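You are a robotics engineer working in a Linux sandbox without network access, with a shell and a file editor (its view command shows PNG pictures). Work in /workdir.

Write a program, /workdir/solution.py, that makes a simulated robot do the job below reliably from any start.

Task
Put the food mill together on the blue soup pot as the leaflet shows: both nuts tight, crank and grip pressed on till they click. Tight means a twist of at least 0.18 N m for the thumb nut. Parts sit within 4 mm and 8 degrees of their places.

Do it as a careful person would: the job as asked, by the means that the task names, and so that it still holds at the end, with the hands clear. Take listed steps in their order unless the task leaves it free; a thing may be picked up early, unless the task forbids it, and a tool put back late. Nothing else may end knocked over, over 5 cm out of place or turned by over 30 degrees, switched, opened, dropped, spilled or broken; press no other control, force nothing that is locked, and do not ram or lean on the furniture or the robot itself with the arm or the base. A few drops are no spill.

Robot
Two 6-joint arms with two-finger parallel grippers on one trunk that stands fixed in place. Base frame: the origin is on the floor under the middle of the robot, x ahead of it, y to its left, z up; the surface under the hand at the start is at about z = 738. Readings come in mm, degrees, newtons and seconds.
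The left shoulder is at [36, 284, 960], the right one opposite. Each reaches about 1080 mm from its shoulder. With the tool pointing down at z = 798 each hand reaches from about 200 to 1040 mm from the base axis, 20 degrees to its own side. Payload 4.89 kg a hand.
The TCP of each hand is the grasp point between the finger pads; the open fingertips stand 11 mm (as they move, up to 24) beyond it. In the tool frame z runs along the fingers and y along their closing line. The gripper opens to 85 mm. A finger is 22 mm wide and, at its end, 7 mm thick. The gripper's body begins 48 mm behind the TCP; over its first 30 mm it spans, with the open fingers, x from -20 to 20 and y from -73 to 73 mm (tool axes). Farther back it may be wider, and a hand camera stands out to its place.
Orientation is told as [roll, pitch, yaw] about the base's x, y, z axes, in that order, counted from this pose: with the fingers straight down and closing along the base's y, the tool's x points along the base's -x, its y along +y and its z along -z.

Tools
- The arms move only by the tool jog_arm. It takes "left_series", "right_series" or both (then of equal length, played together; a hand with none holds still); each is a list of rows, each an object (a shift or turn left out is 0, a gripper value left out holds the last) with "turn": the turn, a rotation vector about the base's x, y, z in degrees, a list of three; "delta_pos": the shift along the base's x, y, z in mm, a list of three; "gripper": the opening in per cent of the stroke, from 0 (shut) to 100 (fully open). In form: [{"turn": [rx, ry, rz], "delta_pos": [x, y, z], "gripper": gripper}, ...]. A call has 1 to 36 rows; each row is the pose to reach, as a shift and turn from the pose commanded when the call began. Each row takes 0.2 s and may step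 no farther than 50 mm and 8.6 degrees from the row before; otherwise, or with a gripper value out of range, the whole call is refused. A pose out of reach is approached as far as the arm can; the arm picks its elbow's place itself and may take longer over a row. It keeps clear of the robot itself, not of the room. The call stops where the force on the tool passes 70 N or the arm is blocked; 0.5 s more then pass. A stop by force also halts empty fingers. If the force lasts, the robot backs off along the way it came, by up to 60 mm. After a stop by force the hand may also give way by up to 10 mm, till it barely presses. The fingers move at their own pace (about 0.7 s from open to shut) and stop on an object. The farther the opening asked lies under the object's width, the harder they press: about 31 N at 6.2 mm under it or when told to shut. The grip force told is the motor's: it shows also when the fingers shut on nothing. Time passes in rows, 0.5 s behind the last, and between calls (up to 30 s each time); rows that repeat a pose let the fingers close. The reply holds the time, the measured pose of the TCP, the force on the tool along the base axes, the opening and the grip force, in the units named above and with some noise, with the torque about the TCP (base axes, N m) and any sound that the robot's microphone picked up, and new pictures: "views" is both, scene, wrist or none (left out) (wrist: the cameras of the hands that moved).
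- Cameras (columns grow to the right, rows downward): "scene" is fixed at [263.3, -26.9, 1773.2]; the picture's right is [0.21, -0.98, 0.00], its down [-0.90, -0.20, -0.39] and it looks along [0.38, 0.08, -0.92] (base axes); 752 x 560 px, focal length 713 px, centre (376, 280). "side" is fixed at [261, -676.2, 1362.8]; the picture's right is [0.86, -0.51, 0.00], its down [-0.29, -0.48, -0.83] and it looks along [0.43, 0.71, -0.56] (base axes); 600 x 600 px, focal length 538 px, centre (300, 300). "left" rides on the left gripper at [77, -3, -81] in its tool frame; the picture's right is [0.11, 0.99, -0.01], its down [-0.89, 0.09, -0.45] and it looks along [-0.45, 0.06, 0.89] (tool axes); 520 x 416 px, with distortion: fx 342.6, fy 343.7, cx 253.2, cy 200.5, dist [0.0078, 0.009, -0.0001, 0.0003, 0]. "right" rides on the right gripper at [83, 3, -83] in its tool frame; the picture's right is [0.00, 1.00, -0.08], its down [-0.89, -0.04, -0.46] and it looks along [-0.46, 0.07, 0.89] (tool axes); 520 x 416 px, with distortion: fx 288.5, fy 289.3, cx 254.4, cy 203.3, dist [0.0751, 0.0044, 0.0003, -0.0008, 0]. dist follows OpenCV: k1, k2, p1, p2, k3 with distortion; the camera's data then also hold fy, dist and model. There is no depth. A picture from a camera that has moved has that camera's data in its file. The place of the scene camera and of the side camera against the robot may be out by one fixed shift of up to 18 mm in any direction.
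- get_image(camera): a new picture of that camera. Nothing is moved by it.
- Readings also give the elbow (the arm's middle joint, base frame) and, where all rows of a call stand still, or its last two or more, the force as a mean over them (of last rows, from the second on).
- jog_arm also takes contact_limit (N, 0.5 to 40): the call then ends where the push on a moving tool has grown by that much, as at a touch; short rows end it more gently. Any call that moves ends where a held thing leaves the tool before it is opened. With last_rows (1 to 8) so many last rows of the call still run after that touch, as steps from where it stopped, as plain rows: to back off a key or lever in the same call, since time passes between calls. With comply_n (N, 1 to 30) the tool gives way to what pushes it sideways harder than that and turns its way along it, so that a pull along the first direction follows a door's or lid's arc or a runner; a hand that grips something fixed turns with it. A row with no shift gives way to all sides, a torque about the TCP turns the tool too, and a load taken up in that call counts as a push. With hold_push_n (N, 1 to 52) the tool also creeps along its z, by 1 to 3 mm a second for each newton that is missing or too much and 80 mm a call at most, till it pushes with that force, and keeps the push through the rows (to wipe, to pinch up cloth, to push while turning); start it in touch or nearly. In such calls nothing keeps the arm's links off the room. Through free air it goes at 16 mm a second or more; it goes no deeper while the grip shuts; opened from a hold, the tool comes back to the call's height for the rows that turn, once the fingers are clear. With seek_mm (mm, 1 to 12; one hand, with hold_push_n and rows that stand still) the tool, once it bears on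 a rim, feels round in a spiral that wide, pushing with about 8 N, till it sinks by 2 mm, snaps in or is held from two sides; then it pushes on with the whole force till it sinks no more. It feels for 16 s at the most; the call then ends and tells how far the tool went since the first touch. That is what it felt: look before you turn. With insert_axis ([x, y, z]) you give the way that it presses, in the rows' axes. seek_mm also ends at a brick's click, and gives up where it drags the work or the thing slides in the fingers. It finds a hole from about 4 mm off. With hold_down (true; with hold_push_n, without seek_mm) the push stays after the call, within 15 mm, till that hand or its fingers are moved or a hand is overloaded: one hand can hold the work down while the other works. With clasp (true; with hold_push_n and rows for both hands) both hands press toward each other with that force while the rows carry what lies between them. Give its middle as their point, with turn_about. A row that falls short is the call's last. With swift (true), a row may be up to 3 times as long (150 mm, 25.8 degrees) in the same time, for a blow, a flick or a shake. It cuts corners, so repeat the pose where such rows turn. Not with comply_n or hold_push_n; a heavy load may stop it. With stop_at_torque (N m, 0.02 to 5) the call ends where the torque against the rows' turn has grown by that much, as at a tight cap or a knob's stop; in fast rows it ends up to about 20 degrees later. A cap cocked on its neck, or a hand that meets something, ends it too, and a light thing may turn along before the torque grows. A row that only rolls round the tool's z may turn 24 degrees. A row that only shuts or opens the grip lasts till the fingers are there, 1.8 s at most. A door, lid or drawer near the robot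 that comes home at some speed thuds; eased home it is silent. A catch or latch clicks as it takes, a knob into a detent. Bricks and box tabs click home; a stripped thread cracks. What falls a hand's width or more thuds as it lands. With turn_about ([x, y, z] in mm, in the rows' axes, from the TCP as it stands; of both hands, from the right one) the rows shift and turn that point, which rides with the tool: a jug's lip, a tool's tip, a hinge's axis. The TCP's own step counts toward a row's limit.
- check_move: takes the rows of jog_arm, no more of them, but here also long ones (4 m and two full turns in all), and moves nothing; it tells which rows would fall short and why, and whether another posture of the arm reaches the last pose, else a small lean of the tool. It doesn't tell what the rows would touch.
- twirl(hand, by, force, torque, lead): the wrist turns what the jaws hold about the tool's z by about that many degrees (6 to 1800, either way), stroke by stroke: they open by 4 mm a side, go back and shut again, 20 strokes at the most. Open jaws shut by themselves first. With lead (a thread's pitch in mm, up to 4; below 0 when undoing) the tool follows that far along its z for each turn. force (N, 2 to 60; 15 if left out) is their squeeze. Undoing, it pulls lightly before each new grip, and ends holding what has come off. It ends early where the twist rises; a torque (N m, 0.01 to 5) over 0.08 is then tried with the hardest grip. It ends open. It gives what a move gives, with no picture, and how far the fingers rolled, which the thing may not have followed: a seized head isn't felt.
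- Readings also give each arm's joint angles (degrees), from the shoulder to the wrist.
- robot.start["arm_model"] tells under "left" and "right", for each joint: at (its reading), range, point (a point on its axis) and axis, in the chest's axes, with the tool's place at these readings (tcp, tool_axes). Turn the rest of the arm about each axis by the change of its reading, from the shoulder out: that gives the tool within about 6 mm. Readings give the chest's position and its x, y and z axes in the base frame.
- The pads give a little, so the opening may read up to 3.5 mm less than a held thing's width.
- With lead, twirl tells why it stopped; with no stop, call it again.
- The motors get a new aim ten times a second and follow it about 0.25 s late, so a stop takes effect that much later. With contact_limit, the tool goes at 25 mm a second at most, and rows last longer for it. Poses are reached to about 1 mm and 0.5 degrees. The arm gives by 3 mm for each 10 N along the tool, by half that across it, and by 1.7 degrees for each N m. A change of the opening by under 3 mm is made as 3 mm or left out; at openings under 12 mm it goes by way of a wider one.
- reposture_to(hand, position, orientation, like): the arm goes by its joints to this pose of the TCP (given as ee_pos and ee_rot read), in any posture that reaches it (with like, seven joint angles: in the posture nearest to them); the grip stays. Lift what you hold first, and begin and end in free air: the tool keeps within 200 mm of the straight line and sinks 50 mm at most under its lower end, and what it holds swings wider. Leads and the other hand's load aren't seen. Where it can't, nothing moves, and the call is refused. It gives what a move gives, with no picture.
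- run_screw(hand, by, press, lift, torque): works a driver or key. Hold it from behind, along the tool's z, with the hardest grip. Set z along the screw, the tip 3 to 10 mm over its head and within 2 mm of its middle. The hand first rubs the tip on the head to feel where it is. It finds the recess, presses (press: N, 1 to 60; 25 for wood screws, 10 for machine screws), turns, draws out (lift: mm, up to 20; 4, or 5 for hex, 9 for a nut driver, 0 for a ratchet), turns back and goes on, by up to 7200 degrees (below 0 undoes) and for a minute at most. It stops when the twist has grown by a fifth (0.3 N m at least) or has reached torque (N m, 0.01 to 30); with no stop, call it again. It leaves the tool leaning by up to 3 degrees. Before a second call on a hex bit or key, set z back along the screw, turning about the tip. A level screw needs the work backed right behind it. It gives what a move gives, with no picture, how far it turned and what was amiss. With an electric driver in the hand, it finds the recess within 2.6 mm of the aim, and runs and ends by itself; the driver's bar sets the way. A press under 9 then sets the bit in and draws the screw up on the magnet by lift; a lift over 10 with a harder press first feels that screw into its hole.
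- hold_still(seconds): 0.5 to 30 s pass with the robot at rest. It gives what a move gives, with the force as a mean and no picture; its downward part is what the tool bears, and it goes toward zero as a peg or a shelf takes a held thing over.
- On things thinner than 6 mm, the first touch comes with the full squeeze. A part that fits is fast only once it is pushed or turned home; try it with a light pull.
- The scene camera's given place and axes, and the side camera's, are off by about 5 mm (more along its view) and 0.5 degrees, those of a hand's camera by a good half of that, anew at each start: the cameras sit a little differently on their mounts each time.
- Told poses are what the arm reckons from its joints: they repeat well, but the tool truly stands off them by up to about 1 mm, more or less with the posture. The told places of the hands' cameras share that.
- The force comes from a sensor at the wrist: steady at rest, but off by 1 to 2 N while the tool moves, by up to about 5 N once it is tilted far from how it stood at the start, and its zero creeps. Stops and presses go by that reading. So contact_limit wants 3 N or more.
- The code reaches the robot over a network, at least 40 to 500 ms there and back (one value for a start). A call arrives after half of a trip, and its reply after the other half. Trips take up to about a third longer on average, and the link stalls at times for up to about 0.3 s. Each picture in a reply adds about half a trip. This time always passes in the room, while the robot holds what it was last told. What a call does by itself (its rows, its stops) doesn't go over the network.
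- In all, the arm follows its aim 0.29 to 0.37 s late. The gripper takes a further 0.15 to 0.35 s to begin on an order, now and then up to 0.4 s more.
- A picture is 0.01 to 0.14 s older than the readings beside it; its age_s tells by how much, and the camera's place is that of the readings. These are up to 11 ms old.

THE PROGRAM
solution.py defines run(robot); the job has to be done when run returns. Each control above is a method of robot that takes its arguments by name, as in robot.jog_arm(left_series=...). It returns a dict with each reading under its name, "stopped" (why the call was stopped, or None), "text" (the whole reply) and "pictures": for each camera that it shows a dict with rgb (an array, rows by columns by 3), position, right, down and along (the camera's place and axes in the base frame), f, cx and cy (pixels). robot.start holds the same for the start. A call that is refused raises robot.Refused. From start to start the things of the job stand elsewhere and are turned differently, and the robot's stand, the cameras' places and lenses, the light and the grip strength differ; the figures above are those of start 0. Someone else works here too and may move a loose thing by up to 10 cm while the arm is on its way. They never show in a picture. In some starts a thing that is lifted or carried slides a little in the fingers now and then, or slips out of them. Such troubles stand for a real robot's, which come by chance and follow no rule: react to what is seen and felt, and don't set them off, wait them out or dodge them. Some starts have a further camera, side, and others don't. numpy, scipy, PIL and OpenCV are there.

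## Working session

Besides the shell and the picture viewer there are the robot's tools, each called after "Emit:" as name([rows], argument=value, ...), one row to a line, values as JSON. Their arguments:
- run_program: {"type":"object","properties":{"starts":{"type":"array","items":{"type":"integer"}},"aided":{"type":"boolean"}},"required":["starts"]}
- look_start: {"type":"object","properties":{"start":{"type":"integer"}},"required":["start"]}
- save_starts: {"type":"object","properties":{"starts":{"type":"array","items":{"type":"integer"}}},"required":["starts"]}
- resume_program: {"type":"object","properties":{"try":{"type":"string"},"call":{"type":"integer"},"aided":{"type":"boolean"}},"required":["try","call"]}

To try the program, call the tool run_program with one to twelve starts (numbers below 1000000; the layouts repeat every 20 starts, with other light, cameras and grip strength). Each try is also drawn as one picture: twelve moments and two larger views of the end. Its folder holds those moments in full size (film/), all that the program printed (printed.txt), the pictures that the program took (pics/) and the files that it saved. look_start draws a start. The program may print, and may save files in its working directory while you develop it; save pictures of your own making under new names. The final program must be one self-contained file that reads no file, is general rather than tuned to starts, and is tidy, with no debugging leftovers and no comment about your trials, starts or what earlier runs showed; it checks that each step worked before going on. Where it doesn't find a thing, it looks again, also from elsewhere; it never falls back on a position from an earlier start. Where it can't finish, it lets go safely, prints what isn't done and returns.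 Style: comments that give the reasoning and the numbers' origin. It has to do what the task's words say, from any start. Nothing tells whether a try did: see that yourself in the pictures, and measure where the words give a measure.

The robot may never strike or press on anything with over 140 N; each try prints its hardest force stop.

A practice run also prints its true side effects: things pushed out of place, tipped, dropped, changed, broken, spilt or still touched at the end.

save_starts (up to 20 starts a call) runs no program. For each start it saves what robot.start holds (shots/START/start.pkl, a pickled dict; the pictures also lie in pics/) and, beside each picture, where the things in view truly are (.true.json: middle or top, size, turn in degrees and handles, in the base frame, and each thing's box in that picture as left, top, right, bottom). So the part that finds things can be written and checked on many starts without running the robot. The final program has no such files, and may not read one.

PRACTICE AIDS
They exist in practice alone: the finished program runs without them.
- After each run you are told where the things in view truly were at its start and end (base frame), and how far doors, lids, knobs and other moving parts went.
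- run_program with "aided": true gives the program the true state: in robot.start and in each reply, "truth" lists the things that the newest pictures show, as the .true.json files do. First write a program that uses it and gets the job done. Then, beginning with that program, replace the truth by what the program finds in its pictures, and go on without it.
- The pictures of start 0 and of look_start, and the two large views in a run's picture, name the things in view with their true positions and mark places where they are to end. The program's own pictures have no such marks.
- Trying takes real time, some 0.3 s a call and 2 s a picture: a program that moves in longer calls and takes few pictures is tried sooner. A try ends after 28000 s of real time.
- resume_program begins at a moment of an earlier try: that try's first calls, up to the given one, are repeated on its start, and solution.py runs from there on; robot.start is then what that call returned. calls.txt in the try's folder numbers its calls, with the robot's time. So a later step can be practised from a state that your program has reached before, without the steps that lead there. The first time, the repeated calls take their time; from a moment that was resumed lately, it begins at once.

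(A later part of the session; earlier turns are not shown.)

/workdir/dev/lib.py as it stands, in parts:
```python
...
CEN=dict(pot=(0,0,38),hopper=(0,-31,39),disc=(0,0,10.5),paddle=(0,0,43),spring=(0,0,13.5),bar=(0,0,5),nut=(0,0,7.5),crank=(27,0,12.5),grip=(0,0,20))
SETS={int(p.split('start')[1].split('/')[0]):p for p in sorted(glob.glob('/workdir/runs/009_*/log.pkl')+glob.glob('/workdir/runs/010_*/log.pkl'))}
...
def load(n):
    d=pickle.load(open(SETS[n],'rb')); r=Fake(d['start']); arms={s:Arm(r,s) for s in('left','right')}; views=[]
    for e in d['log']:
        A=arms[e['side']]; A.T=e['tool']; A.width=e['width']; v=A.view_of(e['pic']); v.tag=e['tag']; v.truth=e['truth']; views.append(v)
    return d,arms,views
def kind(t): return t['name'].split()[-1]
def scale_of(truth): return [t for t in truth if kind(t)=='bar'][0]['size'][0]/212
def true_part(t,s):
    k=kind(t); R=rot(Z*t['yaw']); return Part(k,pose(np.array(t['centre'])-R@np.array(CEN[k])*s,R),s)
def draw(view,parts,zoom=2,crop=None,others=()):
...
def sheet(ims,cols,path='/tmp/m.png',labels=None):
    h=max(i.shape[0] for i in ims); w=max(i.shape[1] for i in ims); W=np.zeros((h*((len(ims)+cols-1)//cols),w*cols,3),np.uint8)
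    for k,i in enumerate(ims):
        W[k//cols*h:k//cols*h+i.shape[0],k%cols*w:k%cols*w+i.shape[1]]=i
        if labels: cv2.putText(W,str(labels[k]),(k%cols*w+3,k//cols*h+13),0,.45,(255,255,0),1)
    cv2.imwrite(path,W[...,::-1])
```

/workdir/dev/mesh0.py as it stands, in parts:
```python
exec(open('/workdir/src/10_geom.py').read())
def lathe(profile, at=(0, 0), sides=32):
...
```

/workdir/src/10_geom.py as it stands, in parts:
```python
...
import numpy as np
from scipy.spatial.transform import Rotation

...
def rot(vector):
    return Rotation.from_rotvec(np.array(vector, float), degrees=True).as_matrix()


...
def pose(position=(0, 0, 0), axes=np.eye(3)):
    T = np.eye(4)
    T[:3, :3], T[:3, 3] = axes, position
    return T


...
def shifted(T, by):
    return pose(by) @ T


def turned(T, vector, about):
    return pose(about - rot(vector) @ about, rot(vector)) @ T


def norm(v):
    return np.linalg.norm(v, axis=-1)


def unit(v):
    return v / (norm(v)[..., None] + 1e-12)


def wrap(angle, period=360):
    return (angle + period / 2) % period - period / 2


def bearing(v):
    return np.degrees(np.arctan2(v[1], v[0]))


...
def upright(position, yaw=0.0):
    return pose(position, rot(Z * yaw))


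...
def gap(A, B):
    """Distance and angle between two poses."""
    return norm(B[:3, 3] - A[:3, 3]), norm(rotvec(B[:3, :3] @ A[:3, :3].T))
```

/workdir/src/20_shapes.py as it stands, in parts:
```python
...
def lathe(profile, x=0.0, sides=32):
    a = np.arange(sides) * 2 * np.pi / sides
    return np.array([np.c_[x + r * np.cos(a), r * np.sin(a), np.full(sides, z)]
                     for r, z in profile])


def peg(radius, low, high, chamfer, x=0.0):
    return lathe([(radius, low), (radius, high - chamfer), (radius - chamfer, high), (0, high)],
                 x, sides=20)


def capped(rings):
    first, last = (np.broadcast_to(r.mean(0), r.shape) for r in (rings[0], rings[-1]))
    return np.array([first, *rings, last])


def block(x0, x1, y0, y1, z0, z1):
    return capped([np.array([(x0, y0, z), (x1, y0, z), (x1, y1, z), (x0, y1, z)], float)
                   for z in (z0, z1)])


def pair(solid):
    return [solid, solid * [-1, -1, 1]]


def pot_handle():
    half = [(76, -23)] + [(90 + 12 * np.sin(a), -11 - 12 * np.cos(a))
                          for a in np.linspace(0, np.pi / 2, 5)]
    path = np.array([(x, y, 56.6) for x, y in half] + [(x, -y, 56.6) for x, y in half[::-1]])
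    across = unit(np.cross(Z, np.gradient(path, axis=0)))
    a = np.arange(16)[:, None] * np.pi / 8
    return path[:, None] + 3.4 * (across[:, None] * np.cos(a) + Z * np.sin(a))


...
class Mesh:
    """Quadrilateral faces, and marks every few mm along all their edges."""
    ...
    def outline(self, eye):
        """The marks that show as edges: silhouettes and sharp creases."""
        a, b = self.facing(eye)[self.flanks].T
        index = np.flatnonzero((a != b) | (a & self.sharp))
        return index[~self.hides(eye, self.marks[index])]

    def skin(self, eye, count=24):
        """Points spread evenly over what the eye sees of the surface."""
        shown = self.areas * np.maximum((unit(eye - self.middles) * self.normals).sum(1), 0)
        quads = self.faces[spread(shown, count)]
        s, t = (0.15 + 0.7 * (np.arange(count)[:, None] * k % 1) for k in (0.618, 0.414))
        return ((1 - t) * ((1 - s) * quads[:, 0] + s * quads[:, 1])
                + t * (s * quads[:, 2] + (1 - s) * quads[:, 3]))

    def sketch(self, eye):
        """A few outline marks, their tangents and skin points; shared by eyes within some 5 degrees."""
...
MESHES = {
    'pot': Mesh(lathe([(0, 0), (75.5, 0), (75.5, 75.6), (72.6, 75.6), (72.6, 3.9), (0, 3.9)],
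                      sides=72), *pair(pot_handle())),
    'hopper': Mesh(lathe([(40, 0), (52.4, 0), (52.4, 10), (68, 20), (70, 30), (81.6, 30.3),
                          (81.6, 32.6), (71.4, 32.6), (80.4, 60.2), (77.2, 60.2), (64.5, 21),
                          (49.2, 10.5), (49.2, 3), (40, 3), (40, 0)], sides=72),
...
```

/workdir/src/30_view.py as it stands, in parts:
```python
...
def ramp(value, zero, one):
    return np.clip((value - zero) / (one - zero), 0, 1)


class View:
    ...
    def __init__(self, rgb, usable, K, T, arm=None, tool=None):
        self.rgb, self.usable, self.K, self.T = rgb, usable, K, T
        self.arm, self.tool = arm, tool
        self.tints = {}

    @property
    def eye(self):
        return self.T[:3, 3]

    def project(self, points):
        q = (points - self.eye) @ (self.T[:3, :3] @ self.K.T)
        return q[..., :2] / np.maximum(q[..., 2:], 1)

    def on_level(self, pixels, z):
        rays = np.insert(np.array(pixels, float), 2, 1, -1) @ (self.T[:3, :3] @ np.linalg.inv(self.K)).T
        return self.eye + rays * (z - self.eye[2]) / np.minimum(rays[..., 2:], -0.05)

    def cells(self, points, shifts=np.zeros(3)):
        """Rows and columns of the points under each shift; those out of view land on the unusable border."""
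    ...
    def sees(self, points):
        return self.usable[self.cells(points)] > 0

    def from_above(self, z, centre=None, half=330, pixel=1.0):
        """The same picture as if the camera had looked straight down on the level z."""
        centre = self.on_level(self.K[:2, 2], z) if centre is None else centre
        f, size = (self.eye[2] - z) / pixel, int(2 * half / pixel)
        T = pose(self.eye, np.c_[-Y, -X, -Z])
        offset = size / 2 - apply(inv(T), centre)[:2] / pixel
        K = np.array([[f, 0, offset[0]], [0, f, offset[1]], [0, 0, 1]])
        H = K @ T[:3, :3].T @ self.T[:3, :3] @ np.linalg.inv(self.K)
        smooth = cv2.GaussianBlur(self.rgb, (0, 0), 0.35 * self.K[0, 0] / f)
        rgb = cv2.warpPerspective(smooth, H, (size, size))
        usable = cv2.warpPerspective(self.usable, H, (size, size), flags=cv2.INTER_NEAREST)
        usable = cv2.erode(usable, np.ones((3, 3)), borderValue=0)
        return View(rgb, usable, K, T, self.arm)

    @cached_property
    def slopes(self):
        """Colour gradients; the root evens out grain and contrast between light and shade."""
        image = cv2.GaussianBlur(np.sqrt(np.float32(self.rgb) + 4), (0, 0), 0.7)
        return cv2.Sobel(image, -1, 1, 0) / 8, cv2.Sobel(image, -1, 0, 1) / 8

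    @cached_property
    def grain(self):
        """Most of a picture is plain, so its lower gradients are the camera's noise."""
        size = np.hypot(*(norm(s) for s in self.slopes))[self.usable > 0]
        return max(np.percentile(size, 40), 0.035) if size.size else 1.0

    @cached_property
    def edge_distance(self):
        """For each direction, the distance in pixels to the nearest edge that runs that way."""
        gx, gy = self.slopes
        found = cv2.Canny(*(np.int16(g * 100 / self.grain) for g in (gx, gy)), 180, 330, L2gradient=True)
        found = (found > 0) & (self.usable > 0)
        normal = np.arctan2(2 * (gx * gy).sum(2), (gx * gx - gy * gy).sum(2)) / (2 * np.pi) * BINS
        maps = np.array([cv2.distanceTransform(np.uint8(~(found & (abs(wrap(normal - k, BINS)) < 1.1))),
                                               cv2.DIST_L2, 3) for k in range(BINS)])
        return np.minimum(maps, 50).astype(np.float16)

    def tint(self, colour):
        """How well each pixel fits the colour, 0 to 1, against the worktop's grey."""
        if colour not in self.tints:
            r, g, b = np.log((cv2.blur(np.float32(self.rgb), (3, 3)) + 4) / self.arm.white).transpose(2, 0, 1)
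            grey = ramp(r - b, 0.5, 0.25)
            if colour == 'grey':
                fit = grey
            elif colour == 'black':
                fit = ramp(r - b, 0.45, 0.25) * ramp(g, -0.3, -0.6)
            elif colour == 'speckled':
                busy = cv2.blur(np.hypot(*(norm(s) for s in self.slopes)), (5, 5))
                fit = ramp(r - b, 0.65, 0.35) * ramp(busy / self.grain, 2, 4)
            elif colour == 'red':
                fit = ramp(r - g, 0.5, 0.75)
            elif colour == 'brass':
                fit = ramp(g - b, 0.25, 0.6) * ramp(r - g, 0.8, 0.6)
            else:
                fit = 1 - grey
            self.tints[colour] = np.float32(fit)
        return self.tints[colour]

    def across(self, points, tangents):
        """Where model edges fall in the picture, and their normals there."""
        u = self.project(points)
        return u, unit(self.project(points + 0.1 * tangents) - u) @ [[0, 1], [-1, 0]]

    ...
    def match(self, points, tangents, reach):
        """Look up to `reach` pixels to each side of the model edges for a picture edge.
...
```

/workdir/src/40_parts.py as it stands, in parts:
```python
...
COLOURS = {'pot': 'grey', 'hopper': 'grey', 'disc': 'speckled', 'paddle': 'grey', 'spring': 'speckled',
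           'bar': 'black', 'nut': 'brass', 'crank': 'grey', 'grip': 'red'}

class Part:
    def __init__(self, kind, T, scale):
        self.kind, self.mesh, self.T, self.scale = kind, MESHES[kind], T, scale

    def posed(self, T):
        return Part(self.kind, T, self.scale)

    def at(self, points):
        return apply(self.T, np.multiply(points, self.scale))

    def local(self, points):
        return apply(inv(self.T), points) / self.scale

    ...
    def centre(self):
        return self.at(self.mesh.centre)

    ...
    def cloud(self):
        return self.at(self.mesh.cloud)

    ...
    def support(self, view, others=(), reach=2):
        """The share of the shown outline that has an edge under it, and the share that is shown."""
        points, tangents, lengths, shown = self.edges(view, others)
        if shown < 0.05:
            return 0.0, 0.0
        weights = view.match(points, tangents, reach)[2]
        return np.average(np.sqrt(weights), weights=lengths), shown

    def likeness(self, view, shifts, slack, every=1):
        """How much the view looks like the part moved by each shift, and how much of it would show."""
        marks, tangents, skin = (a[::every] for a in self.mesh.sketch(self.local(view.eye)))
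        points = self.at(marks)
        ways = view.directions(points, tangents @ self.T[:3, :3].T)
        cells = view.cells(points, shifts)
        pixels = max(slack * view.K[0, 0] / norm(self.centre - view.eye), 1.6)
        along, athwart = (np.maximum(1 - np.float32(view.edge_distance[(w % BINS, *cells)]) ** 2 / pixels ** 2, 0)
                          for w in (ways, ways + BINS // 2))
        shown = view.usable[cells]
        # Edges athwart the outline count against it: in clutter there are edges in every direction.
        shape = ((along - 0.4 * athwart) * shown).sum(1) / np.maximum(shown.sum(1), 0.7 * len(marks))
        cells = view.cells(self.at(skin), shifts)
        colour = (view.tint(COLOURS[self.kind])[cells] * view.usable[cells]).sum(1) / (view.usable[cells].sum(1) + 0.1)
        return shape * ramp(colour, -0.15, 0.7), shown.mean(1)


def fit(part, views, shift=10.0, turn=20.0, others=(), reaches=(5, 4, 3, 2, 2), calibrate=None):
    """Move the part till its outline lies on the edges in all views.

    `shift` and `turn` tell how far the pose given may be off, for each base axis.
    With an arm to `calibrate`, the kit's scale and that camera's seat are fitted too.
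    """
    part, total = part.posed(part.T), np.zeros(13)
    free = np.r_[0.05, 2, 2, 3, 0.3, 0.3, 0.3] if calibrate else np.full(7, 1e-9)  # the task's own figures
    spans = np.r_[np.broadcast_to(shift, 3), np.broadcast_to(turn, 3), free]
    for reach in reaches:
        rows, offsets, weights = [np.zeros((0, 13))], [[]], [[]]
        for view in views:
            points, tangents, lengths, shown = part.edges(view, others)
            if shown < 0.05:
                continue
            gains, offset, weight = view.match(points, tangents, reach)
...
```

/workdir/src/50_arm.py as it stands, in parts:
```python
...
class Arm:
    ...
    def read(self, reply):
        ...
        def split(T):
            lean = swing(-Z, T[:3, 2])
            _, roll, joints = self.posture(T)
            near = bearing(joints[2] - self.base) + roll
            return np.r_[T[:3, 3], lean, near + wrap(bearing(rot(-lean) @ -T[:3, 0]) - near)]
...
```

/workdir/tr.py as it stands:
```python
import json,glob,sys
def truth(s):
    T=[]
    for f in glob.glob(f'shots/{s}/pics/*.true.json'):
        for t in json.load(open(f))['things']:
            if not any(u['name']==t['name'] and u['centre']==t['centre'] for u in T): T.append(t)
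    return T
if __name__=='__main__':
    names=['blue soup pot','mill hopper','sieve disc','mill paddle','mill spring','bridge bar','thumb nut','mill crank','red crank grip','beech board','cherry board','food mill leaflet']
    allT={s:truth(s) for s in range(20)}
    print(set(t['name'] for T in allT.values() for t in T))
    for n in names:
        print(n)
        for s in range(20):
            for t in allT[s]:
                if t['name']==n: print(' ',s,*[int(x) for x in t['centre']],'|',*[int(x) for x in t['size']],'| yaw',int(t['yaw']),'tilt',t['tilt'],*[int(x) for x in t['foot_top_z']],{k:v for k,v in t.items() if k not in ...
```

```bash
cd /workdir && sed -i 's/np.r_\[0.05, 2, 2, 3, 0.3, 0.3, 0.3\]/np.r_[0.05, 2, 2, 5, 0.3, 0.3, 0.3]/' src/40_parts.py && cat >> src/30_view.py <<'E'


def worktop_grey(views):
    """The worktop's colour in one camera: it fills most of what is less warm than the wood."""
    pixels = np.concatenate([v.rgb[v.usable > 0][::20] for v in views]) + 4.0
    warmth = pixels[:, 0] / pixels[:, 2]
    return np.median(pixels[warmth <= np.median(warmth)], axis=0)
E
cat >> dev/lib.py <<'E'
def calibrated(n):
    d,arms,views=load(n); s=scale_of(d['truth']); t=[t for t in d['truth'] if kind(t)=='pot'][0]
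    for A in arms.values():
        A.white=worktop_grey([v for v in views if v.arm is A and v.tag=='survey'])
        p=fit(true_part(t,s),[v for v in views if v.arm is A and v.tag=='calib'],10,(.1,.1,10),calibrate=A,reaches=(8,6,4,3,2,2))
        for v in views:
            if v.arm is A and v.tag!='calib': v.T=v.T@A.mount_error
    return d,arms,views,p
E
cat > /tmp/a.py <<'E'
exec(open('/workdir/dev/lib.py').read())
S={}
for n in SETS:
    d,arms,views,pot=calibrated(n); s=scale_of(d['truth'])
    print(n,[A.white for A in arms.values()],end=' ')
    for v in views:
        if v.tag!='survey': continue
        r,g,b=np.log((cv2.blur(np.float32(v.rgb),(3,3))+4)/v.arm.white).transpose(2,0,1)
        busy=cv2.blur(np.hypot(*(norm(s) for s in v.slopes)),(5,5))/v.grain
        for t in d['truth']:
            k=kind(t)
            if k=='leaflet': continue
            if k=='board': k=t['name']; pts=np.array(t['centre'])+np.random.uniform(-90,90,(24,3))*[1,1,0]
            elif k=='grip': pts=np.array(t['centre'])+np.random.uniform(-7,7,(24,3))
            else: p=true_part(t,s); pts=p.at(p.mesh.skin(p.local(v.eye)))
            if v.sees(pts).mean()<.9: continue
            c=v.cells(pts); S.setdefault(k,[]).append(np.median([(r-g)[c],(g-b)[c],(r-b)[c],g[c],busy[c]],axis=1))
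print()
for k,a in S.items():
    q=np.percentile(a,[2,50,98],axis=0); print('%-12s'%k,len(a),'r-g',q[:,0],'g-b',q[:,1],'r-b',q[:,2],'g',q[:,3],'busy',q[:,4])
E
python3 /tmp/a.py
```

```text
0 [array([142., 138., 126.]), array([170., 152., 151.])] 11 [array([176., 170., 151.]), array([167., 171., 170.])] 8 [array([123., 123., 117.]), array([168., 176., 162.])] 1 [array([181., 182., 166.]), array([205., 198., 203.])] 13 [array([133.5, 141. , 129. ]), array([173., 169., 149.])] 14 [array([150., 153., 132.]), array([178., 181., 159.])] 16 [array([135., 132., 130.]), array([149., 163., 150.])] 18 [array([116., 118.,  99.]), array([142., 134., 113.])] 19 [array([117., 109., 100.]), array([143., 125., 119.])] 2 [array([171., 157., 150.]), array([187., 198., 177.])] 3 [array([108., 107.,  99.]), array([139., 135., 128.])] 5 [array([139., 134., 132.]), array([158., 140., 130.])] 6 [array([182., 188., 181.]), array([176., 190., 200.])] 7 [array([130., 144., 133.]), array([153., 152., 152.])] 9 [array([126., 132., 120.]), array([116., 116., 112.])] 
spring       33 r-g [0.01 0.04 0.09] g-b [-0.03  0.04  0.1 ] r-b [0.   0.07 0.21] g [-0.91 -0.6  -0.32] busy [ 8.63 13.46 24.45]
grip         45 r-g [0.84 1.02 1.23] g-b [-0.31  0.2   1.1 ] r-b [0.86 1.15 2.33] g [-1.58 -1.31 -1.05] busy [ 1.38  3.63 10.05]
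hopper       25 r-g [0.02 0.04 0.09] g-b [-0.    0.05  0.09] r-b [0.03 0.1  0.17] g [-0.92 -0.63 -0.36] busy [1.41 2.47 5.2 ]
beech board  20 r-g [0.06 0.19 0.26] g-b [0.05 0.26 0.36] r-b [0.12 0.44 0.6 ] g [-0.77 -0.48 -0.13] busy [1.4  2.03 3.41]
pot          28 r-g [-0.    0.03  0.06] g-b [0.01 0.07 0.13] r-b [0.03 0.08 0.17] g [-0.59 -0.09  0.23] busy [0.85 1.53 2.13]
paddle       22 r-g [-0.01  0.02  0.04] g-b [-0.04  0.02  0.06] r-b [-0.05  0.04  0.1 ] g [-0.56 -0.42 -0.2 ] busy [2.97 4.81 6.74]
nut          65 r-g [0.08 0.26 0.42] g-b [0.52 0.93 1.51] r-b [0.63 1.23 1.72] g [-0.83 -0.56  0.41] busy [ 4.44  9.44 21.09]
crank        34 r-g [-0.02  0.    0.04] g-b [-0.04 -0.    0.04] r-b [-0.05  0.    0.09] g [-0.6  -0.2   0.34] busy [ 6.09 10.08 19.22]
disc         35 r-g [-0.04 -0.01  0.01] g-b [-0.06 -0.02  0.01] r-b [-0.08 -0.03  0.02] g [-0.53 -0.25  0.23] busy [ 3.16  8.83 19.52]
bar          29 r-g [-0.02 -0.    0.02] g-b [-0.08 -0.04 -0.01] r-b [-0.08 -0.05  0.01] g [-1.58 -1.16 -0.79] busy [0.64 1.1  4.82]
cherry board 22 r-g [0.23 0.31 0.38] g-b [0.11 0.16 0.35] r-b [0.36 0.48 0.7 ] g [-1.14 -0.85 -0.49] busy [1.25 1.8  4.11]
```

```bash
cd /workdir && python3 - <<'E'
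s=open('/workdir/src/30_view.py').read()
a=s.index("    def tint(self"); b=s.index("    def across(")
s=s[:a]+'''    @cached_property
    def tints(self):
        """How well each pixel fits each colour, 0 to 1. Log ratios to the worktop's grey
        take out the camera's cast: red over blue is under 0.2 on steel and over 0.35 on wood."""
        r, g, b = np.log((cv2.blur(np.float32(self.rgb), (3, 3)) + 4) / self.arm.white).transpose(2, 0, 1)
        grey = ramp(r - b, 0.4, 0.22)
        busy = cv2.blur(np.hypot(*(norm(s) for s in self.slopes)), (5, 5)) / self.grain
        tints = {'grey': grey,
                 'black': grey * ramp(g, -0.3, -0.7),
                 'speckled': ramp(r - b, 0.45, 0.27) * ramp(busy, 1.8, 4),
                 'red': ramp(r - g, 0.48, 0.75),
                 'brass': ramp(g - b, 0.35, 0.6) * ramp(r - g, 0.7, 0.5)}
        return {name: tint.astype(np.float16) for name, tint in tints.items()}

'''+s[b:]
a=s.index("    def from_above("); b=s.index("    @cached_property\n    def slopes")
s=s[:a]+s[b:]
s=s.replace("        self.tints = {}\n","")
open('/workdir/src/30_view.py','w').write(s)
s=open('/workdir/src/40_parts.py').read()
s=s.replace("""        colour = (view.tint(COLOURS[self.kind])[cells] * view.usable[cells]).sum(1) / (view.usable[cells].sum(1) + 0.1)
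""","""        bare = np.float32(view.usable[cells])
        colour = (view.tints[COLOURS[self.kind]][cells] * bare).sum(1) / (bare.sum(1) + 0.1)
""")
s=s.replace("""

class Part:""","""
# Turns about the upright that the search tries, so that no outline is off by more than 4 mm.
# The round parts are found in any turn, and their handles and blades afterwards.
YAWS = {'bar': range(0, 180, 5), 'crank': range(0, 360, 12), 'grip': range(0, 360, 20)}
# How the parts lie on a level top, as turns from upright. The first is the usual way.
RESTS = {'pot': [0 * Y], 'hopper': [0 * Y], 'disc': [0 * Y, 156 * Y], 'paddle': [0 * Y],
         'spring': [0 * Y, 90 * Y], 'bar': [0 * Y], 'nut': [0 * Y, 90 * Y, 180 * Y],
         'crank': [0 * Y], 'grip': [81 * Y, 0 * Y]}


class Part:""",1)
s+='''

def verdict(part, views, others=()):
    """0 to 1: how sure the views together are that the part is there."""
    marks, weights = [], []
    for view in views:
        share, shown = part.support(view, others)
        if shown > 0.15:
            marks.append(share * part.colour(view, np.zeros((1, 3)))[0])
            weights.append(shown)
    return np.dot(marks, weights) / max(sum(weights) + 0.1, 0.8)


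def scan(part, view, yaws):
    """The likeliest poses in one view of a part that lies as this one does, as (score, part)."""
    height, width = view.usable.shape
    ends = view.on_level([(0, 0), (width, 0), (0, height), (width, height)], part.centre[2])
    ends = np.clip(ends, view.eye - 400, view.eye + 400)
    spots = np.mgrid[[slice(ends[:, k].min(), ends[:, k].max(), 3) for k in (0, 1)]].reshape(2, -1).T
    spots = np.insert(spots, 2, part.centre[2], axis=1)
    cells = view.cells(spots)
    if part.kind in ('pot', 'hopper'):  # hollow: their middles tell nothing
        spots = spots[cv2.dilate(view.usable, np.ones((61, 61)))[cells] * cells[0] * cells[1] > 0]
    else:
        coloured = cv2.blur(np.float32(view.tints[COLOURS[part.kind]]) * view.usable, (11, 11))
        near_edge = view.edge_distance[(slice(None), *cells)].min(0) * norm(spots - view.eye) < 16 * view.K[0, 0]
        spots = spots[(coloured[cells] > 0.35) & near_edge & view.sees(spots)]
    found = []
    tiles = (spots[:, :2] // (0.27 * (view.eye[2] - part.centre[2]))) @ [1000, 1]  # 15 degrees of view
    for tile in np.unique(tiles):
        here = spots[tiles == tile]
        middle = here.mean(0)
        for yaw in yaws:
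            trial = part.posed(shifted(turned(part.T, Z * yaw, part.centre), middle - part.centre))
            shifts = here - middle
            shifts = shifts[np.argsort(-trial.likeness(view, shifts, 4.5, every=4)[0])[:40]]
            scores = trial.likeness(view, shifts, 4.5)[0]
            found.append((scores.max(), trial.posed(shifted(trial.T, shifts[scores.argmax()]))))
    return found


def settle(part, views, table):
    """Take a rough pose close enough for `fit`, by trying ever smaller shifts and turns."""
    views = sorted((v for v in views if v.sees(part.cloud).mean() > 0.4),
                   key=lambda v: norm(v.eye - part.centre))[:4]
    rng = np.random.default_rng(0)

    def best_of(poses, size, slack):
        shifts = np.r_[np.zeros((1, 3)), rng.normal(0, size, (120, 3))]
        results = []
        for trial in map(part.posed, poses):
            scores, shown = np.transpose([trial.likeness(v, shifts, slack) for v in views], (1, 0, 2))
            scores = (scores * shown).sum(0) / (shown.sum(0) + 0.01)
            foot = trial.cloud[:, 2].min() + shifts[:, 2] - table
            scores -= 0.02 * np.maximum(abs(foot - 5) - 7, 0)  # it rests on the table or on a board
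            results.append((scores.max(), shifted(trial.T, shifts[scores.argmax()])))
        return part.posed(max(results, key=lambda r: r[0])[1])

    if not views:
        return part
    for size in (4.0, 3.0, 2.0, 1.2):
        if part.kind in ('pot', 'hopper', 'paddle') and size > 1.5:
            part = best_of([part.T @ upright(0, yaw) for yaw in range(0, 360, 6)], size / 2, 1 + size)
        sway = np.degrees(2.2 * size / part.radius) * (Z if part.kind == 'pot' else np.ones(3))
        turns = rng.normal(0, 1, (28, 3)) * sway * np.linspace(0, 1, 28)[:, None] ** 0.5
        part = best_of([turned(part.T, turn, part.cloud.mean(0)) for turn in turns], size, 0.7 + 0.7 * size)
    return part


def resting(part, turn, level):
    """The part, turned from upright, with its lowest point on the level."""
    part = part.posed(pose(0, rot(turn)))
    return part.posed(shifted(part.T, Z * (level - part.cloud[:, 2].min())))


def overlap(part, other):
    """Whether two parts would take up the same room."""
    if norm(part.centre - other.centre) > part.radius + other.radius:
        return False
    return np.mean(cKDTree(other.cloud[:, :2]).query(part.cloud[:, :2])[0] < 3) > 0.5


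def search(kind, scales, views, table, others=(), rests=1):
    """The best match for a kind of part in the views, clear of the others, as (verdict, part)."""
    found = []
    for scale, turn, view in itertools.product(scales, RESTS[kind][:rests], views):
        model = resting(Part(kind, np.eye(4), scale), turn, table + 6)
        found += scan(model, view, YAWS.get(kind, range(0, 360, 20 if turn.any() else 240)))
    best, tried = (0.0, None), []
    for _, part in sorted(found, key=lambda f: -f[0]):
        if any(norm(part.centre - t.centre) < 10 and gap(part.T, t.T)[1] < 130 for t in tried):
            continue
        if any(overlap(part, other) for other in others):
            continue
        tried.append(part)
        part = fit(settle(part, views, table), views, 3, others=others, reaches=(3, 3, 2, 2))
        mark = verdict(part, views, others)
        if mark > best[0] and not any(overlap(part, other) for other in others):
            best = mark, part
        if len(tried) >= (2 if best[0] > 0.75 else 8):
            break
    return best
'''
a=s.index("        cells = view.cells(self.at(skin), shifts)"); b=s.index("def fit(")
s=s[:a]+'''        return shape * self.colour(view, shifts, every), shown.mean(1)

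    def colour(self, view, shifts, every=1):
        """How well the part's colour fills its outline under each shift; glints and shade are allowed for."""
        cells = view.cells(self.at(self.mesh.sketch(self.local(view.eye))[2][::every]), shifts)
        shown = np.float32(view.usable[cells])
        return ramp((view.tints[COLOURS[self.kind]][cells] * shown).sum(1) / (shown.sum(1) + 0.1), -0.15, 0.7)


'''+s[b:]
s=s.replace("marks, tangents, skin = (a[::every]","marks, tangents, _ = (a[::every]")
open('/workdir/src/40_parts.py','w').write(s)
s=open('/workdir/src/10_geom.py').read()
s=s.replace("from scipy.spatial.transform","from scipy.spatial import cKDTree\nfrom scipy.spatial.transform")
s=s.replace("return Rotation.from_rotvec(np.array(vector, float), degrees=True).as_matrix()","return cv2.Rodrigues(np.radians(np.array(vector, float)))[0]")
s=s.replace("return np.linalg.norm(v, axis=-1)","return np.sqrt(np.einsum('...i,...i', v, v))")
open('/workdir/src/10_geom.py','w').write(s)
E
cat > dev/t_search.py <<'E'
import os; os.environ['OMP_NUM_THREADS']=os.environ['OPENBLAS_NUM_THREADS']='1'
exec(open('/workdir/dev/lib.py').read())
cv2.setNumThreads(1)
def one(n):
    d,arms,views,pot=calibrated(n); vs=[v for v in views if v.tag=='survey']; t0=time.time(); out='%2d'%n
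    m,p=search('pot',(.94,.98,1.02),vs,734); out+=' pot %.2f %.0f %.0f %.0fs|'%(m,norm(p.centre-pot.centre),wrap(bearing(p.T[:3,0])-bearing(pot.T[:3,0]),180),time.time()-t0)
    got=[pot]
    for k in 'hopper bar disc paddle grip nut nut crank spring'.split():
        t0=time.time(); m,p=search(k,[pot.scale],vs,pot.T[2,3],got)
        if p is None: out+=' %s NONE|'%k; continue
        got.append(p); t=min((t for t in d['truth'] if kind(t)==k),key=lambda t:norm(p.centre-t['centre']))
        e=norm(p.at(CEN[k])-t['centre']); dy=abs(wrap(bearing(p.T[:3,0])-t['yaw'],180 if k in('bar','paddle') else 360)) if k in('hopper','bar','paddle','crank') else 0
        bad=e>3 or dy>5 or abs(p.tilt-t['tilt'])>7
        out+=' %s %.2f%s %.0fs|'%(k[:3],m,' E%.0f y%.0f t%.0f/%d'%(e,dy,p.tilt,t['tilt']) if bad else '',time.time()-t0)
    pickle.dump([(p.kind,p.T,p.scale) for p in got],open('/tmp/found%d.pkl'%n,'wb'))
    return out
import multiprocessing as mp
with mp.Pool(2) as P:
    for o in P.imap(one,[int(a) for a in sys.argv[1:]] or sorted(SETS)): print(o,flush=True)
E
time python3 dev/t_search.py
```

```text
 0 pot 0.83 4 -1 7s| hop 0.79 4s| bar 0.93 5s| dis 0.88 1s| pad 0.81 1s| gri 0.93 1s| nut 0.94 1s| nut 0.86 1s| cra 0.81 6s| spr 0.87 1s|
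 1 pot 0.87 3 -1 6s| hop 0.82 3s| bar 0.84 4s| dis 0.85 1s| pad 0.33 E744 y68 t13/2 4s| gri 0.96 1s| nut 0.88 0s| nut 0.79 E3 y0 t31/0 0s| cra 0.76 6s| spr 0.79 1s|
 2 pot 0.88 1 -0 6s| hop 0.78 E3 y1 t0/0 3s| bar 0.91 5s| dis 0.90 E4 y0 t1/0 1s| pad 0.83 1s| gri 0.93 E4 y0 t82/83 1s| nut 0.94 E5 y0 t2/0 0s| nut 0.85 E4 y0 t2/0 0s| cra 0.81 6s| spr 0.85 E3 y0 t2/0 1s|
 3 pot 0.85 0 0 6s| hop 0.75 6s| bar 0.90 4s| dis 0.85 1s| pad 0.65 E4 y1 t7/8 3s| gri 0.80 1s| nut 0.85 0s| nut 0.80 0s| cra 0.84 5s| spr 0.79 1s|
 5 pot 0.78 8 0 5s| hop 0.84 3s| bar 0.91 4s| dis 0.95 1s| pad 0.84 1s| gri 0.92 E3 y0 t81/83 0s| nut 0.90 0s| nut 0.81 0s| cra 0.80 6s| spr 0.93 1s|
 6 pot 0.90 1 -0 8s| hop 0.81 3s| bar 0.84 4s| dis 0.88 1s| pad 0.82 1s| gri 0.90 E3 y0 t95/81 0s| nut 0.96 E4 y0 t8/0 0s| nut 0.91 0s| cra 0.80 6s| spr 0.85 1s|
 7 pot 0.86 2 1 6s| hop 0.78 3s| bar 0.90 4s| dis 0.94 1s| pad 0.86 1s| gri 0.90 1s| nut 0.87 E8 y0 t22/0 0s| nut 0.73 1s| cra 0.85 6s| spr 0.77 1s|
 8 pot 0.89 1 1 6s| hop 0.76 3s| bar 0.94 5s| dis 0.88 1s| pad 0.81 2s| gri 0.90 1s| nut 0.92 0s| nut 0.84 E12 y0 t22/0 0s| cra 0.75 E1 y0 t17/0 7s| spr 0.91 E3 y0 t2/0 1s|
 9 pot 0.87 4 0 6s| hop 0.82 3s| bar 0.92 4s| dis 0.94 1s| pad 0.82 E3 y0 t1/0 1s| gri 0.89 E1 y0 t73/83 0s| nut 0.95 0s| nut 0.85 E11 y0 t16/0 0s| cra 0.79 5s| spr 0.86 E5 y0 t5/0 0s|
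11 pot 0.89 1 -1 5s| hop 0.78 2s| bar 0.92 4s| dis 0.90 1s| pad 0.75 1s| gri 0.95 0s| nut 0.90 0s| nut 0.70 E2 y0 t22/53 1s| cra 0.80 5s| spr 0.91 1s|
13 pot 0.69 3 -0 10s| hop 0.78 E3 y0 t0/0 3s| bar 0.93 E4 y0 t0/0 4s| dis 0.91 E4 y0 t1/0 1s| pad 0.68 E7 y2 t3/8 3s| gri 0.93 E4 y0 t74/75 1s| nut 0.93 E3 y0 t3/0 0s| nut 0.69 E7 y0 t23/0 0s| cra 0.80 E3 y0 t16/17 6s| spr 0.86 E4 y0 t2/0 1s|
14 pot 0.86 0 -0 5s| hop 0.75 3s| bar 0.90 6s| dis 0.90 1s| pad 0.81 2s| gri 0.87 0s| nut 0.93 0s| nut 0.91 0s| cra 0.85 6s| spr 0.80 1s|
16 pot 0.86 2 1 6s| hop 0.73 E5 y0 t1/0 6s| bar 0.90 E4 y1 t4/4 5s| dis 0.83 1s| pad 0.73 E6 y3 t2/0 3s| gri 0.95 E3 y0 t87/83 1s| nut 0.92 1s| nut 0.84 E2 y0 t8/0 0s| cra 0.66 7s| spr 0.76 E3 y0 t8/0 1s|
18 pot 0.84 1 -1 6s| hop 0.67 8s| bar 0.89 E4 y1 t6/0 4s| dis 0.92 1s| pad 0.76 E2 y7 t20/21 3s| gri 0.92 1s| nut 0.95 0s| nut 0.86 0s| cra 0.80 E4 y0 t1/0 6s| spr 0.82 1s|
19 pot 0.88 3 1 5s| hop 0.75 2s| bar 0.91 4s| dis 0.88 1s| pad 0.81 E3 y1 t12/12 1s| gri 0.90 1s| nut 0.89 0s| nut 0.73 1s| cra 0.84 5s| spr 0.83 1s|
real	3m17.724s
user	6m16.162s
sys	0m0.772s
```

```bash
cd /workdir && cat > /tmp/a.py <<'E'
exec(open('/workdir/dev/lib.py').read())
ims=[];L=[]
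for n in (11,9,0):
    d,arms,views,pot=calibrated(n); got=[Part(*a) for a in pickle.load(open('/tmp/found%d.pkl'%n,'rb'))]
    for p in got:
        if p.kind not in('nut','paddle','crank') : continue
        vs=[v for v in views if v.tag==p.kind and norm(v.project(p.centre)-v.K[:2,2])<40]
        p=fit(settle(p,vs,pot.T[2,3]),vs,3)
        for v in vs:
            z=int(max(1,round(100/(p.radius*v.K[0,0]/norm(v.eye-p.centre))))); ims.append(draw(v,[p],z,220)); L.append('%d %.2f t%.0f'%(n,p.support(v)[0],p.tilt))
sheet(ims,8,labels=L)
E
python3 /tmp/a.py
```

```text
(no output)
```

View /tmp/m.png

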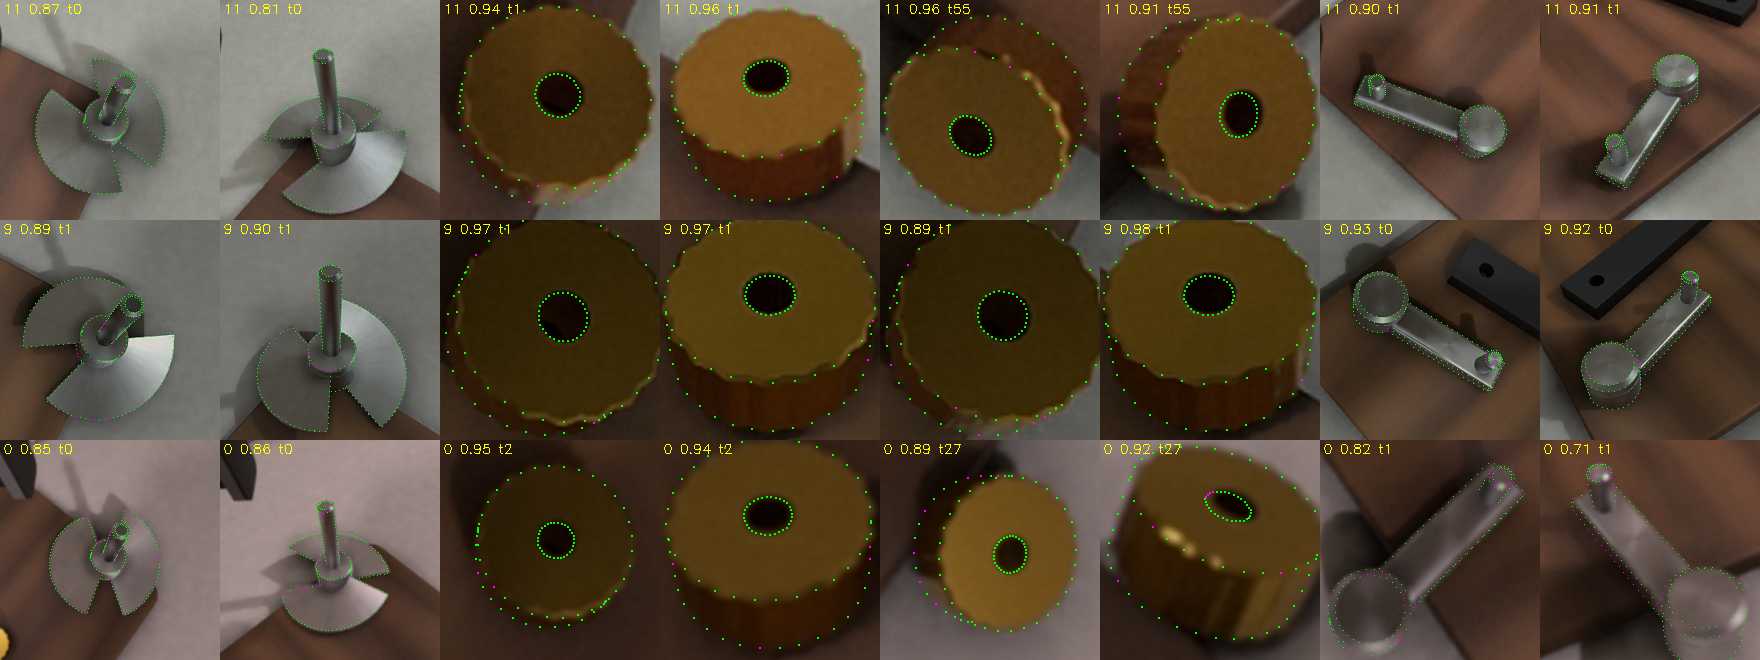

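```bash
cd /workdir && cat > dev/fitshape.py <<'E'
exec(open('/workdir/dev/lib.py').read())
def handle(x,w,z,t,c):
    half=[(76,-w)]+[(x-c+c*np.sin(a),-w+c-c*np.cos(a)) for a in np.linspace(0,np.pi/2,5)]
    path=np.array([(x,y,z) for x,y in half]+[(x,-y,z) for x,y in half[::-1]]); across=unit(np.cross(Z,np.gradient(path,axis=0))); a=np.arange(16)[:,None]*np.pi/8
    return path[:,None]+t*(across[:,None]*np.cos(a)+Z*np.sin(a))
SH=dict(
pot=lambda R=75.5,R0=75.5,H=75.6,r=72.6,r0=72.6,f=3.9,x=102,w=23,z=56.6,t=3.4,c=12: Mesh(lathe([(0,0),(R0,0),(R,H),(r,H),(r0,f),(0,f)],sides=72),*pair(handle(x,w,z,t,c))),
hopper=lambda h=40,a=52.4,az=10,b=68,bz=20,F=81.6,f0=30.3,f1=32.6,c=71.4,R=80.4,H=60.2,r=77.2,d=64.5,dz=21,e=49.2,ez=10.5,sz=3.1,ex=105,ew=13,e0=56.4,sr=2.9,sh=78.2,sx=92,hw=10.8,h1=143.8,h0=91.5,z0=44.6,z1=56: Mesh(lathe([(h,0),(a,0),(a,az),(b,bz),(70,30),(F,f0),(F,f1),(c,f1),(R,H),(r,H),(d,dz),(e,ez),(e,sz),(h,sz),(h,0)],sides=72),*pair(block(80,ex,-ew,ew,e0,60.1)),*pair(peg(sr,60.1,sh,1,sx)),block(-hw,hw,-h1,-h0,z0,z1),block(-8.9,8.9,-91.5,-77,48.5,52)),
disc=lambda R=48.1,t=3.1,r=7,H=21.1,c=1.5: Mesh(lathe([(0,0),(R,0),(R,t),(0,t)],sides=60),peg(r,t,H,c)),
spring=lambda r=6.8,R=8.8,H=26: Mesh(lathe([(r,0),(R,0),(R,H),(r,H),(r,0)])),
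paddle=lambda R=13.1,H=25.8,r=5,h=86,c=1.5,B=44.6,A=140,U=19: Mesh(lathe([(0,0),(R,0),(R,H),(0,H)]),peg(r,H,h,c),*pair(capped([np.array([(12,0,0),(12,0,.04),(B,0,.04),(B,0,0)])@rot(Z*A*k).T+Z*U*k for k in np.linspace(0,1,21)]))),
bar=lambda L=106,w=13,t=10,sx=92,a=3.8,b=6: Mesh(block(-L,L,-w,w,0,t),*[lathe([(r+.5,t),(r,t),(r,t-.04)],x,sides=20) for x,r in((-sx,a),(0,b),(sx,a))]),
nut=lambda r=3.1,R=13.15,c=4: Mesh(lathe([(r,0),(8,0),(8,c),(R,c),(R,15),(r,15),(r,0)])),
crank=lambda R=12.1,a=17,b=10,H=19,L=65.9,w=8,z0=1.3,z1=7.7,r=4.1,h=25,x=56: Mesh(lathe([(0,0),(R,0),(R,a),(b,H),(0,H)]),block(8,L,-w,w,z0,z1),peg(r,z1,h,1,x)),
grip=lambda a=11,az=18.3,b=13.9,bz=25,c=14,u=0: Mesh(lathe([(4.4,10),(4.4,1.5),(5.5,0),(a,0),(a,az),(b,bz),(c,33.5+u),(13.3,35.3+u),(11.4,37.1+u),(8.2,38.9+u),(4,40+u),(0,40.2+u)])))
import inspect
def joint(k,cases,cal=False):
    P={n:p.default for n,p in inspect.signature(SH[k]).parameters.items()}; th0=np.array(list(P.values()),float); th=th0.copy()
    for it in range(3):
        M=MESHES[k]=SH[k](*th); D=np.array([(SH[k](*(th+1e-6*e)).marks-M.marks)/1e-6 for e in np.eye(len(th))]); H=np.eye(len(th))*2; g=2*(th0-th)
        for c in cases:
            p=c['part']=fit(c['part'].posed(c['part'].T),c['views'],(3,3,.01 if cal else 3),(.1,.1,5) if c['flat'] else 5,reaches=(3,2)); J=[];o=[];W=[]
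            for v in c['views']:
                i=M.outline(p.local(v.eye)); i=i[v.sees(p.at(M.marks[i]))]
                if len(i)<9: continue
                pts=p.at(M.marks[i]); G,off,w=v.match(pts,M.tangents[i]@p.T[:3,:3].T,3 if it==0 else 2); ax=v.T[:3,:3]
                J.append(np.c_[np.einsum('knj,nj->nk',D[:,i],G@p.T[:3,:3])*p.scale,G,np.radians(np.cross(pts-p.centre,G)),((pts-p.T[:3,3])*G).sum(1),-G@ax,np.radians(np.cross(G,pts-v.eye))@ax]); o.append(off); W.append(w*M.lengths[i]/3/(1+(off/.8)**2))
            J,o,W=map(np.concatenate,(J,o,W)); n=len(th); A=J.T*W@J; b=J.T@(W*o)
            sp=np.r_[9,9,.1 if cal else .15,[.1 if c['flat'] else 9]*2,9,.001,([2,2,5,.3,.3,.3] if cal else [.01]*3+[.001]*3)]; A[n:,n:]+=np.diag(sp**-2.)
            if c['flat']: b[n+2]+=(c['z']-p.T[2,3])/sp[2]**2
            b[n+6]+=(c['s']/p.scale-1)/sp[6]**2
            S=np.linalg.solve(A[n:,n:],np.c_[A[n:,:n],b[n:]]); H+=A[:n,:n]-A[:n,n:]@S[:,:n]; g+=b[:n]-A[:n,n:]@S[:,n]
        th+=np.linalg.solve(H,g)
    MESHES[k]=SH[k](*th); print(k,len(cases),' '.join('%s=%.2f(%+.1f)'%(n,t,t-t0) for n,t,t0 in zip(P,th,th0)),flush=True)
def true_scale(T):
    g=lambda k:[t for t in T if kind(t)==k][0]['size']
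    return (g('bar')[0]+g('hopper')[0]+g('hopper')[1])/(212+210+226.4)
def slim(v):
    v.grain; v.__dict__.pop('edge_distance',None); v.__dict__.pop('tints',None); return v
if sys.argv[1]=='pot':
    C=[]
    for n in SETS:
        d,arms,views,pot=calibrated(n); t=[t for t in d['truth'] if kind(t)=='pot'][0]
        for A in arms.values():
            vs=[v for v in views if v.arm is A and v.tag=='calib']; C.append(dict(part=fit(pot,vs,3,(.1,.1,3),calibrate=A),views=vs,flat=1,z=t['foot_top_z'][0],s=true_scale(d['truth'])))
    joint('pot',C,True)
else:
    C={}
    for n in SETS:
        d,arms,views,pot=calibrated(n); s=true_scale(d['truth'])
        for a in pickle.load(open('/tmp/found%d.pkl'%n,'rb'))[1:]:
            p=Part(a[0],a[1],s); vs=[v for v in views if v.tag==p.kind and norm(v.project(p.centre)-v.K[:2,2])<40]
            if len(vs)<2: continue
            p=fit(settle(p,vs,pot.T[2,3]),vs,3); t=min((t for t in d['truth'] if kind(t)==p.kind),key=lambda t:norm(p.centre-t['centre']))
            if verdict(p,vs)<.6 or abs(p.tilt-t['tilt'])>4: print('skip',n,p.kind,verdict(p,vs),p.tilt,t['tilt']); continue
            C.setdefault(p.kind,[]).append(dict(part=p,views=[slim(v) for v in vs],flat=t['tilt']==0,z=t['foot_top_z'][0],s=s))
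    for k in C: joint(k,C[k])
E
time python3 dev/fitshape.py pot; python3 - <<'E'
import sys; sys.path.insert(0,'/workdir'); import os; os.chdir('/workdir')
from tr import truth; import numpy as np
S={}
for s in range(20):
    T=truth(s)+truth(s+20); b=[t for t in T if 'bar' in t['name']]
    if not b: continue
    for t in T: S.setdefault(t['name'],[]).append(np.array(t['size'])/b[0]['size'][0]*212)
for k,v in S.items(): print(k,np.mean(v,0).round(2),np.std(v,0).round(2))
E
```

```text
pot 30 R=75.16(-0.3) R0=74.46(-1.0) H=75.92(+0.3) r=72.36(-0.2) r0=72.12(-0.5) f=4.94(+1.0) x=100.48(-1.5) w=22.10(-0.9) z=56.59(-0.0) t=3.66(+0.3) c=11.70(-0.3)
blue soup pot [212.97 150.01  76.08] [0.23 0.38 0.26]
mill hopper [209.95 226.09  78.02] [0.31 0.41 0.25]
sieve disc [95.55 95.55 21.06] [0.36 0.36 0.3 ]
mill paddle [89.09 88.94 86.02] [0.32 0.35 0.32]
mill spring [18.08 18.08 27.25] [0.28 0.28 0.3 ]
bridge bar [212.    26.03  10.04] [0.   0.29 0.34]
thumb nut [27.05 27.05 14.96] [0.29 0.29 0.29]
mill crank [78.02 23.98 25.  ] [0.25 0.29 0.29]
red crank grip [28.03 28.03 39.96] [0.32 0.32 0.3 ]
beech board [256.73 307.05  10.43] [15.65 14.13  0.66]
cherry board [256.73 307.05  10.43] [15.65 14.13  0.66]
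food mill leaflet [407.06 186.51 257.13] [18.2   8.4  11.53]
real	0m19.599s
user	0m36.589s
sys	0m1.709s
```

```bash
cd /workdir && python3 - <<'E'
s=open('/workdir/src/20_shapes.py').read()
s=s.replace("[(76, -23)] + [(90 + 12 * np.sin(a), -11 - 12 * np.cos(a))","[(76, -22.1)] + [(88.8 + 11.7 * np.sin(a), -10.4 - 11.7 * np.cos(a))").replace("                          for a in np.linspace(0, np.pi / 2, 5)]","                            for a in np.linspace(0, np.pi / 2, 5)]").replace("+ 3.4 * (across","+ 3.6 * (across")
s=s.replace("(75.5, 0), (75.5, 75.6), (72.6, 75.6), (72.6, 3.9), (0, 3.9)","(74.5, 0), (75.15, 76), (72.35, 76), (72.1, 5), (0, 5)")
open('/workdir/src/20_shapes.py','w').write(s)
E
time python3 dev/fitshape.py pot;  python3 dev/fitshape.py rest; cat > /tmp/a.py <<'E'
exec(open('/workdir/dev/lib.py').read())
ims=[];L=[]
for n in (11,9):
    d,arms,views,pot=calibrated(n); got=[Part(*a) for a in pickle.load(open('/tmp/found%d.pkl'%n,'rb'))]
    p=got[1]; p.scale=pot.scale
    vs=[v for v in views if v.tag==p.kind]
    p=fit(settle(p,vs,pot.T[2,3]),vs,3)
    for v in vs: ims.append(draw(v,[p],2,560)); L.append('%d %.2f t%.0f'%(n,p.support(v)[0],p.tilt))
    v=[v for v in views if v.tag=='calib'][-2 if n==11 else -3]; ims.append(draw(v,[pot],2,560)); L.append('')
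sheet(ims,3,labels=L)
E
python3 /tmp/a.py
```

```text
pot 30 R=75.11(-0.4) R0=74.98(-0.5) H=76.02(+0.4) r=72.29(-0.3) r0=72.48(-0.1) f=4.67(+0.8) x=100.91(-1.1) w=22.20(-0.8) z=56.56(-0.0) t=3.32(-0.1) c=11.59(-0.4)
skip 8 crank 0.6735437225142946 14.745977581805917 0
skip 13 grip 0.9355954811040899 70.97858376785123 75
skip 16 bar 0.8953657214465016 13.860850182545164 4
skip 16 grip 0.932167585077149 75.64163386200228 83
skip 18 crank 0.7985344292447495 5.648813563858217 0
skip 19 grip 0.908573601086993 62.39382071072776 83
skip 2 grip 0.9256562716393361 77.57413214949834 83
skip 3 nut 0.04113628529504054 31.970576929488526 0
skip 6 nut 0.49236430044783297 4.1635380321211155 0
skip 7 bar 0.8993077443348718 4.408992534761715 0
skip 7 grip 0.8435569187589189 76.25009673939365 83
skip 9 grip 0.806653577350839 66.02747823396372 83
hopper 15 h=40.14(+0.1) a=52.40(+0.0) az=10.00(+0.0) b=68.00(+0.0) bz=20.00(+0.0) F=81.59(-0.0) f0=30.85(+0.6) f1=31.01(-1.6) c=69.36(-2.0) R=80.64(+0.2) H=60.34(+0.1) r=77.44(+0.2) d=64.99(+0.5) dz=21.99(+1.0) e=49.34(+0.1) ez=10.55(+0.0) sz=2.88(-0.2) ex=105.40(+0.4) ew=12.94(-0.1) e0=57.16(+0.8) sr=2.71(-0.2) sh=78.74(+0.5) sx=92.49(+0.5) hw=11.10(+0.3) h1=144.80(+1.0) h0=91.79(+0.3) z0=46.00(+1.4) z1=54.95(-1.0)
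bar 13 L=106.20(+0.2) w=12.99(-0.0) t=9.75(-0.3) sx=92.24(+0.2) a=3.76(-0.0) b=5.89(-0.1)
disc 14 R=47.99(-0.1) t=2.58(-0.5) r=7.09(+0.1) H=20.43(-0.7) c=1.52(+0.0)
paddle 14 R=13.90(+0.8) H=25.66(-0.1) r=4.94(-0.1) h=86.29(+0.3) c=1.44(-0.1) B=44.65(+0.0) A=139.78(-0.2) U=17.94(-1.1)
grip 9 a=10.81(-0.2) az=17.57(-0.7) b=13.80(-0.1) bz=24.49(-0.5) c=13.78(-0.2) u=-0.01(-0.0)
nut 28 r=3.13(+0.0) R=13.10(-0.1) c=4.11(+0.1)
crank 13 R=12.06(-0.0) a=17.33(+0.3) b=10.09(+0.1) H=19.70(+0.7) L=65.77(-0.1) w=7.72(-0.3) z0=1.60(+0.3) z1=8.76(+1.1) r=4.02(-0.1) h=25.58(+0.6) x=56.05(+0.0)
spring 12 r=6.82(+0.0) R=8.73(-0.1) H=27.14(+1.1)
real	0m19.531s
user	0m36.826s
sys	0m1.390s
```

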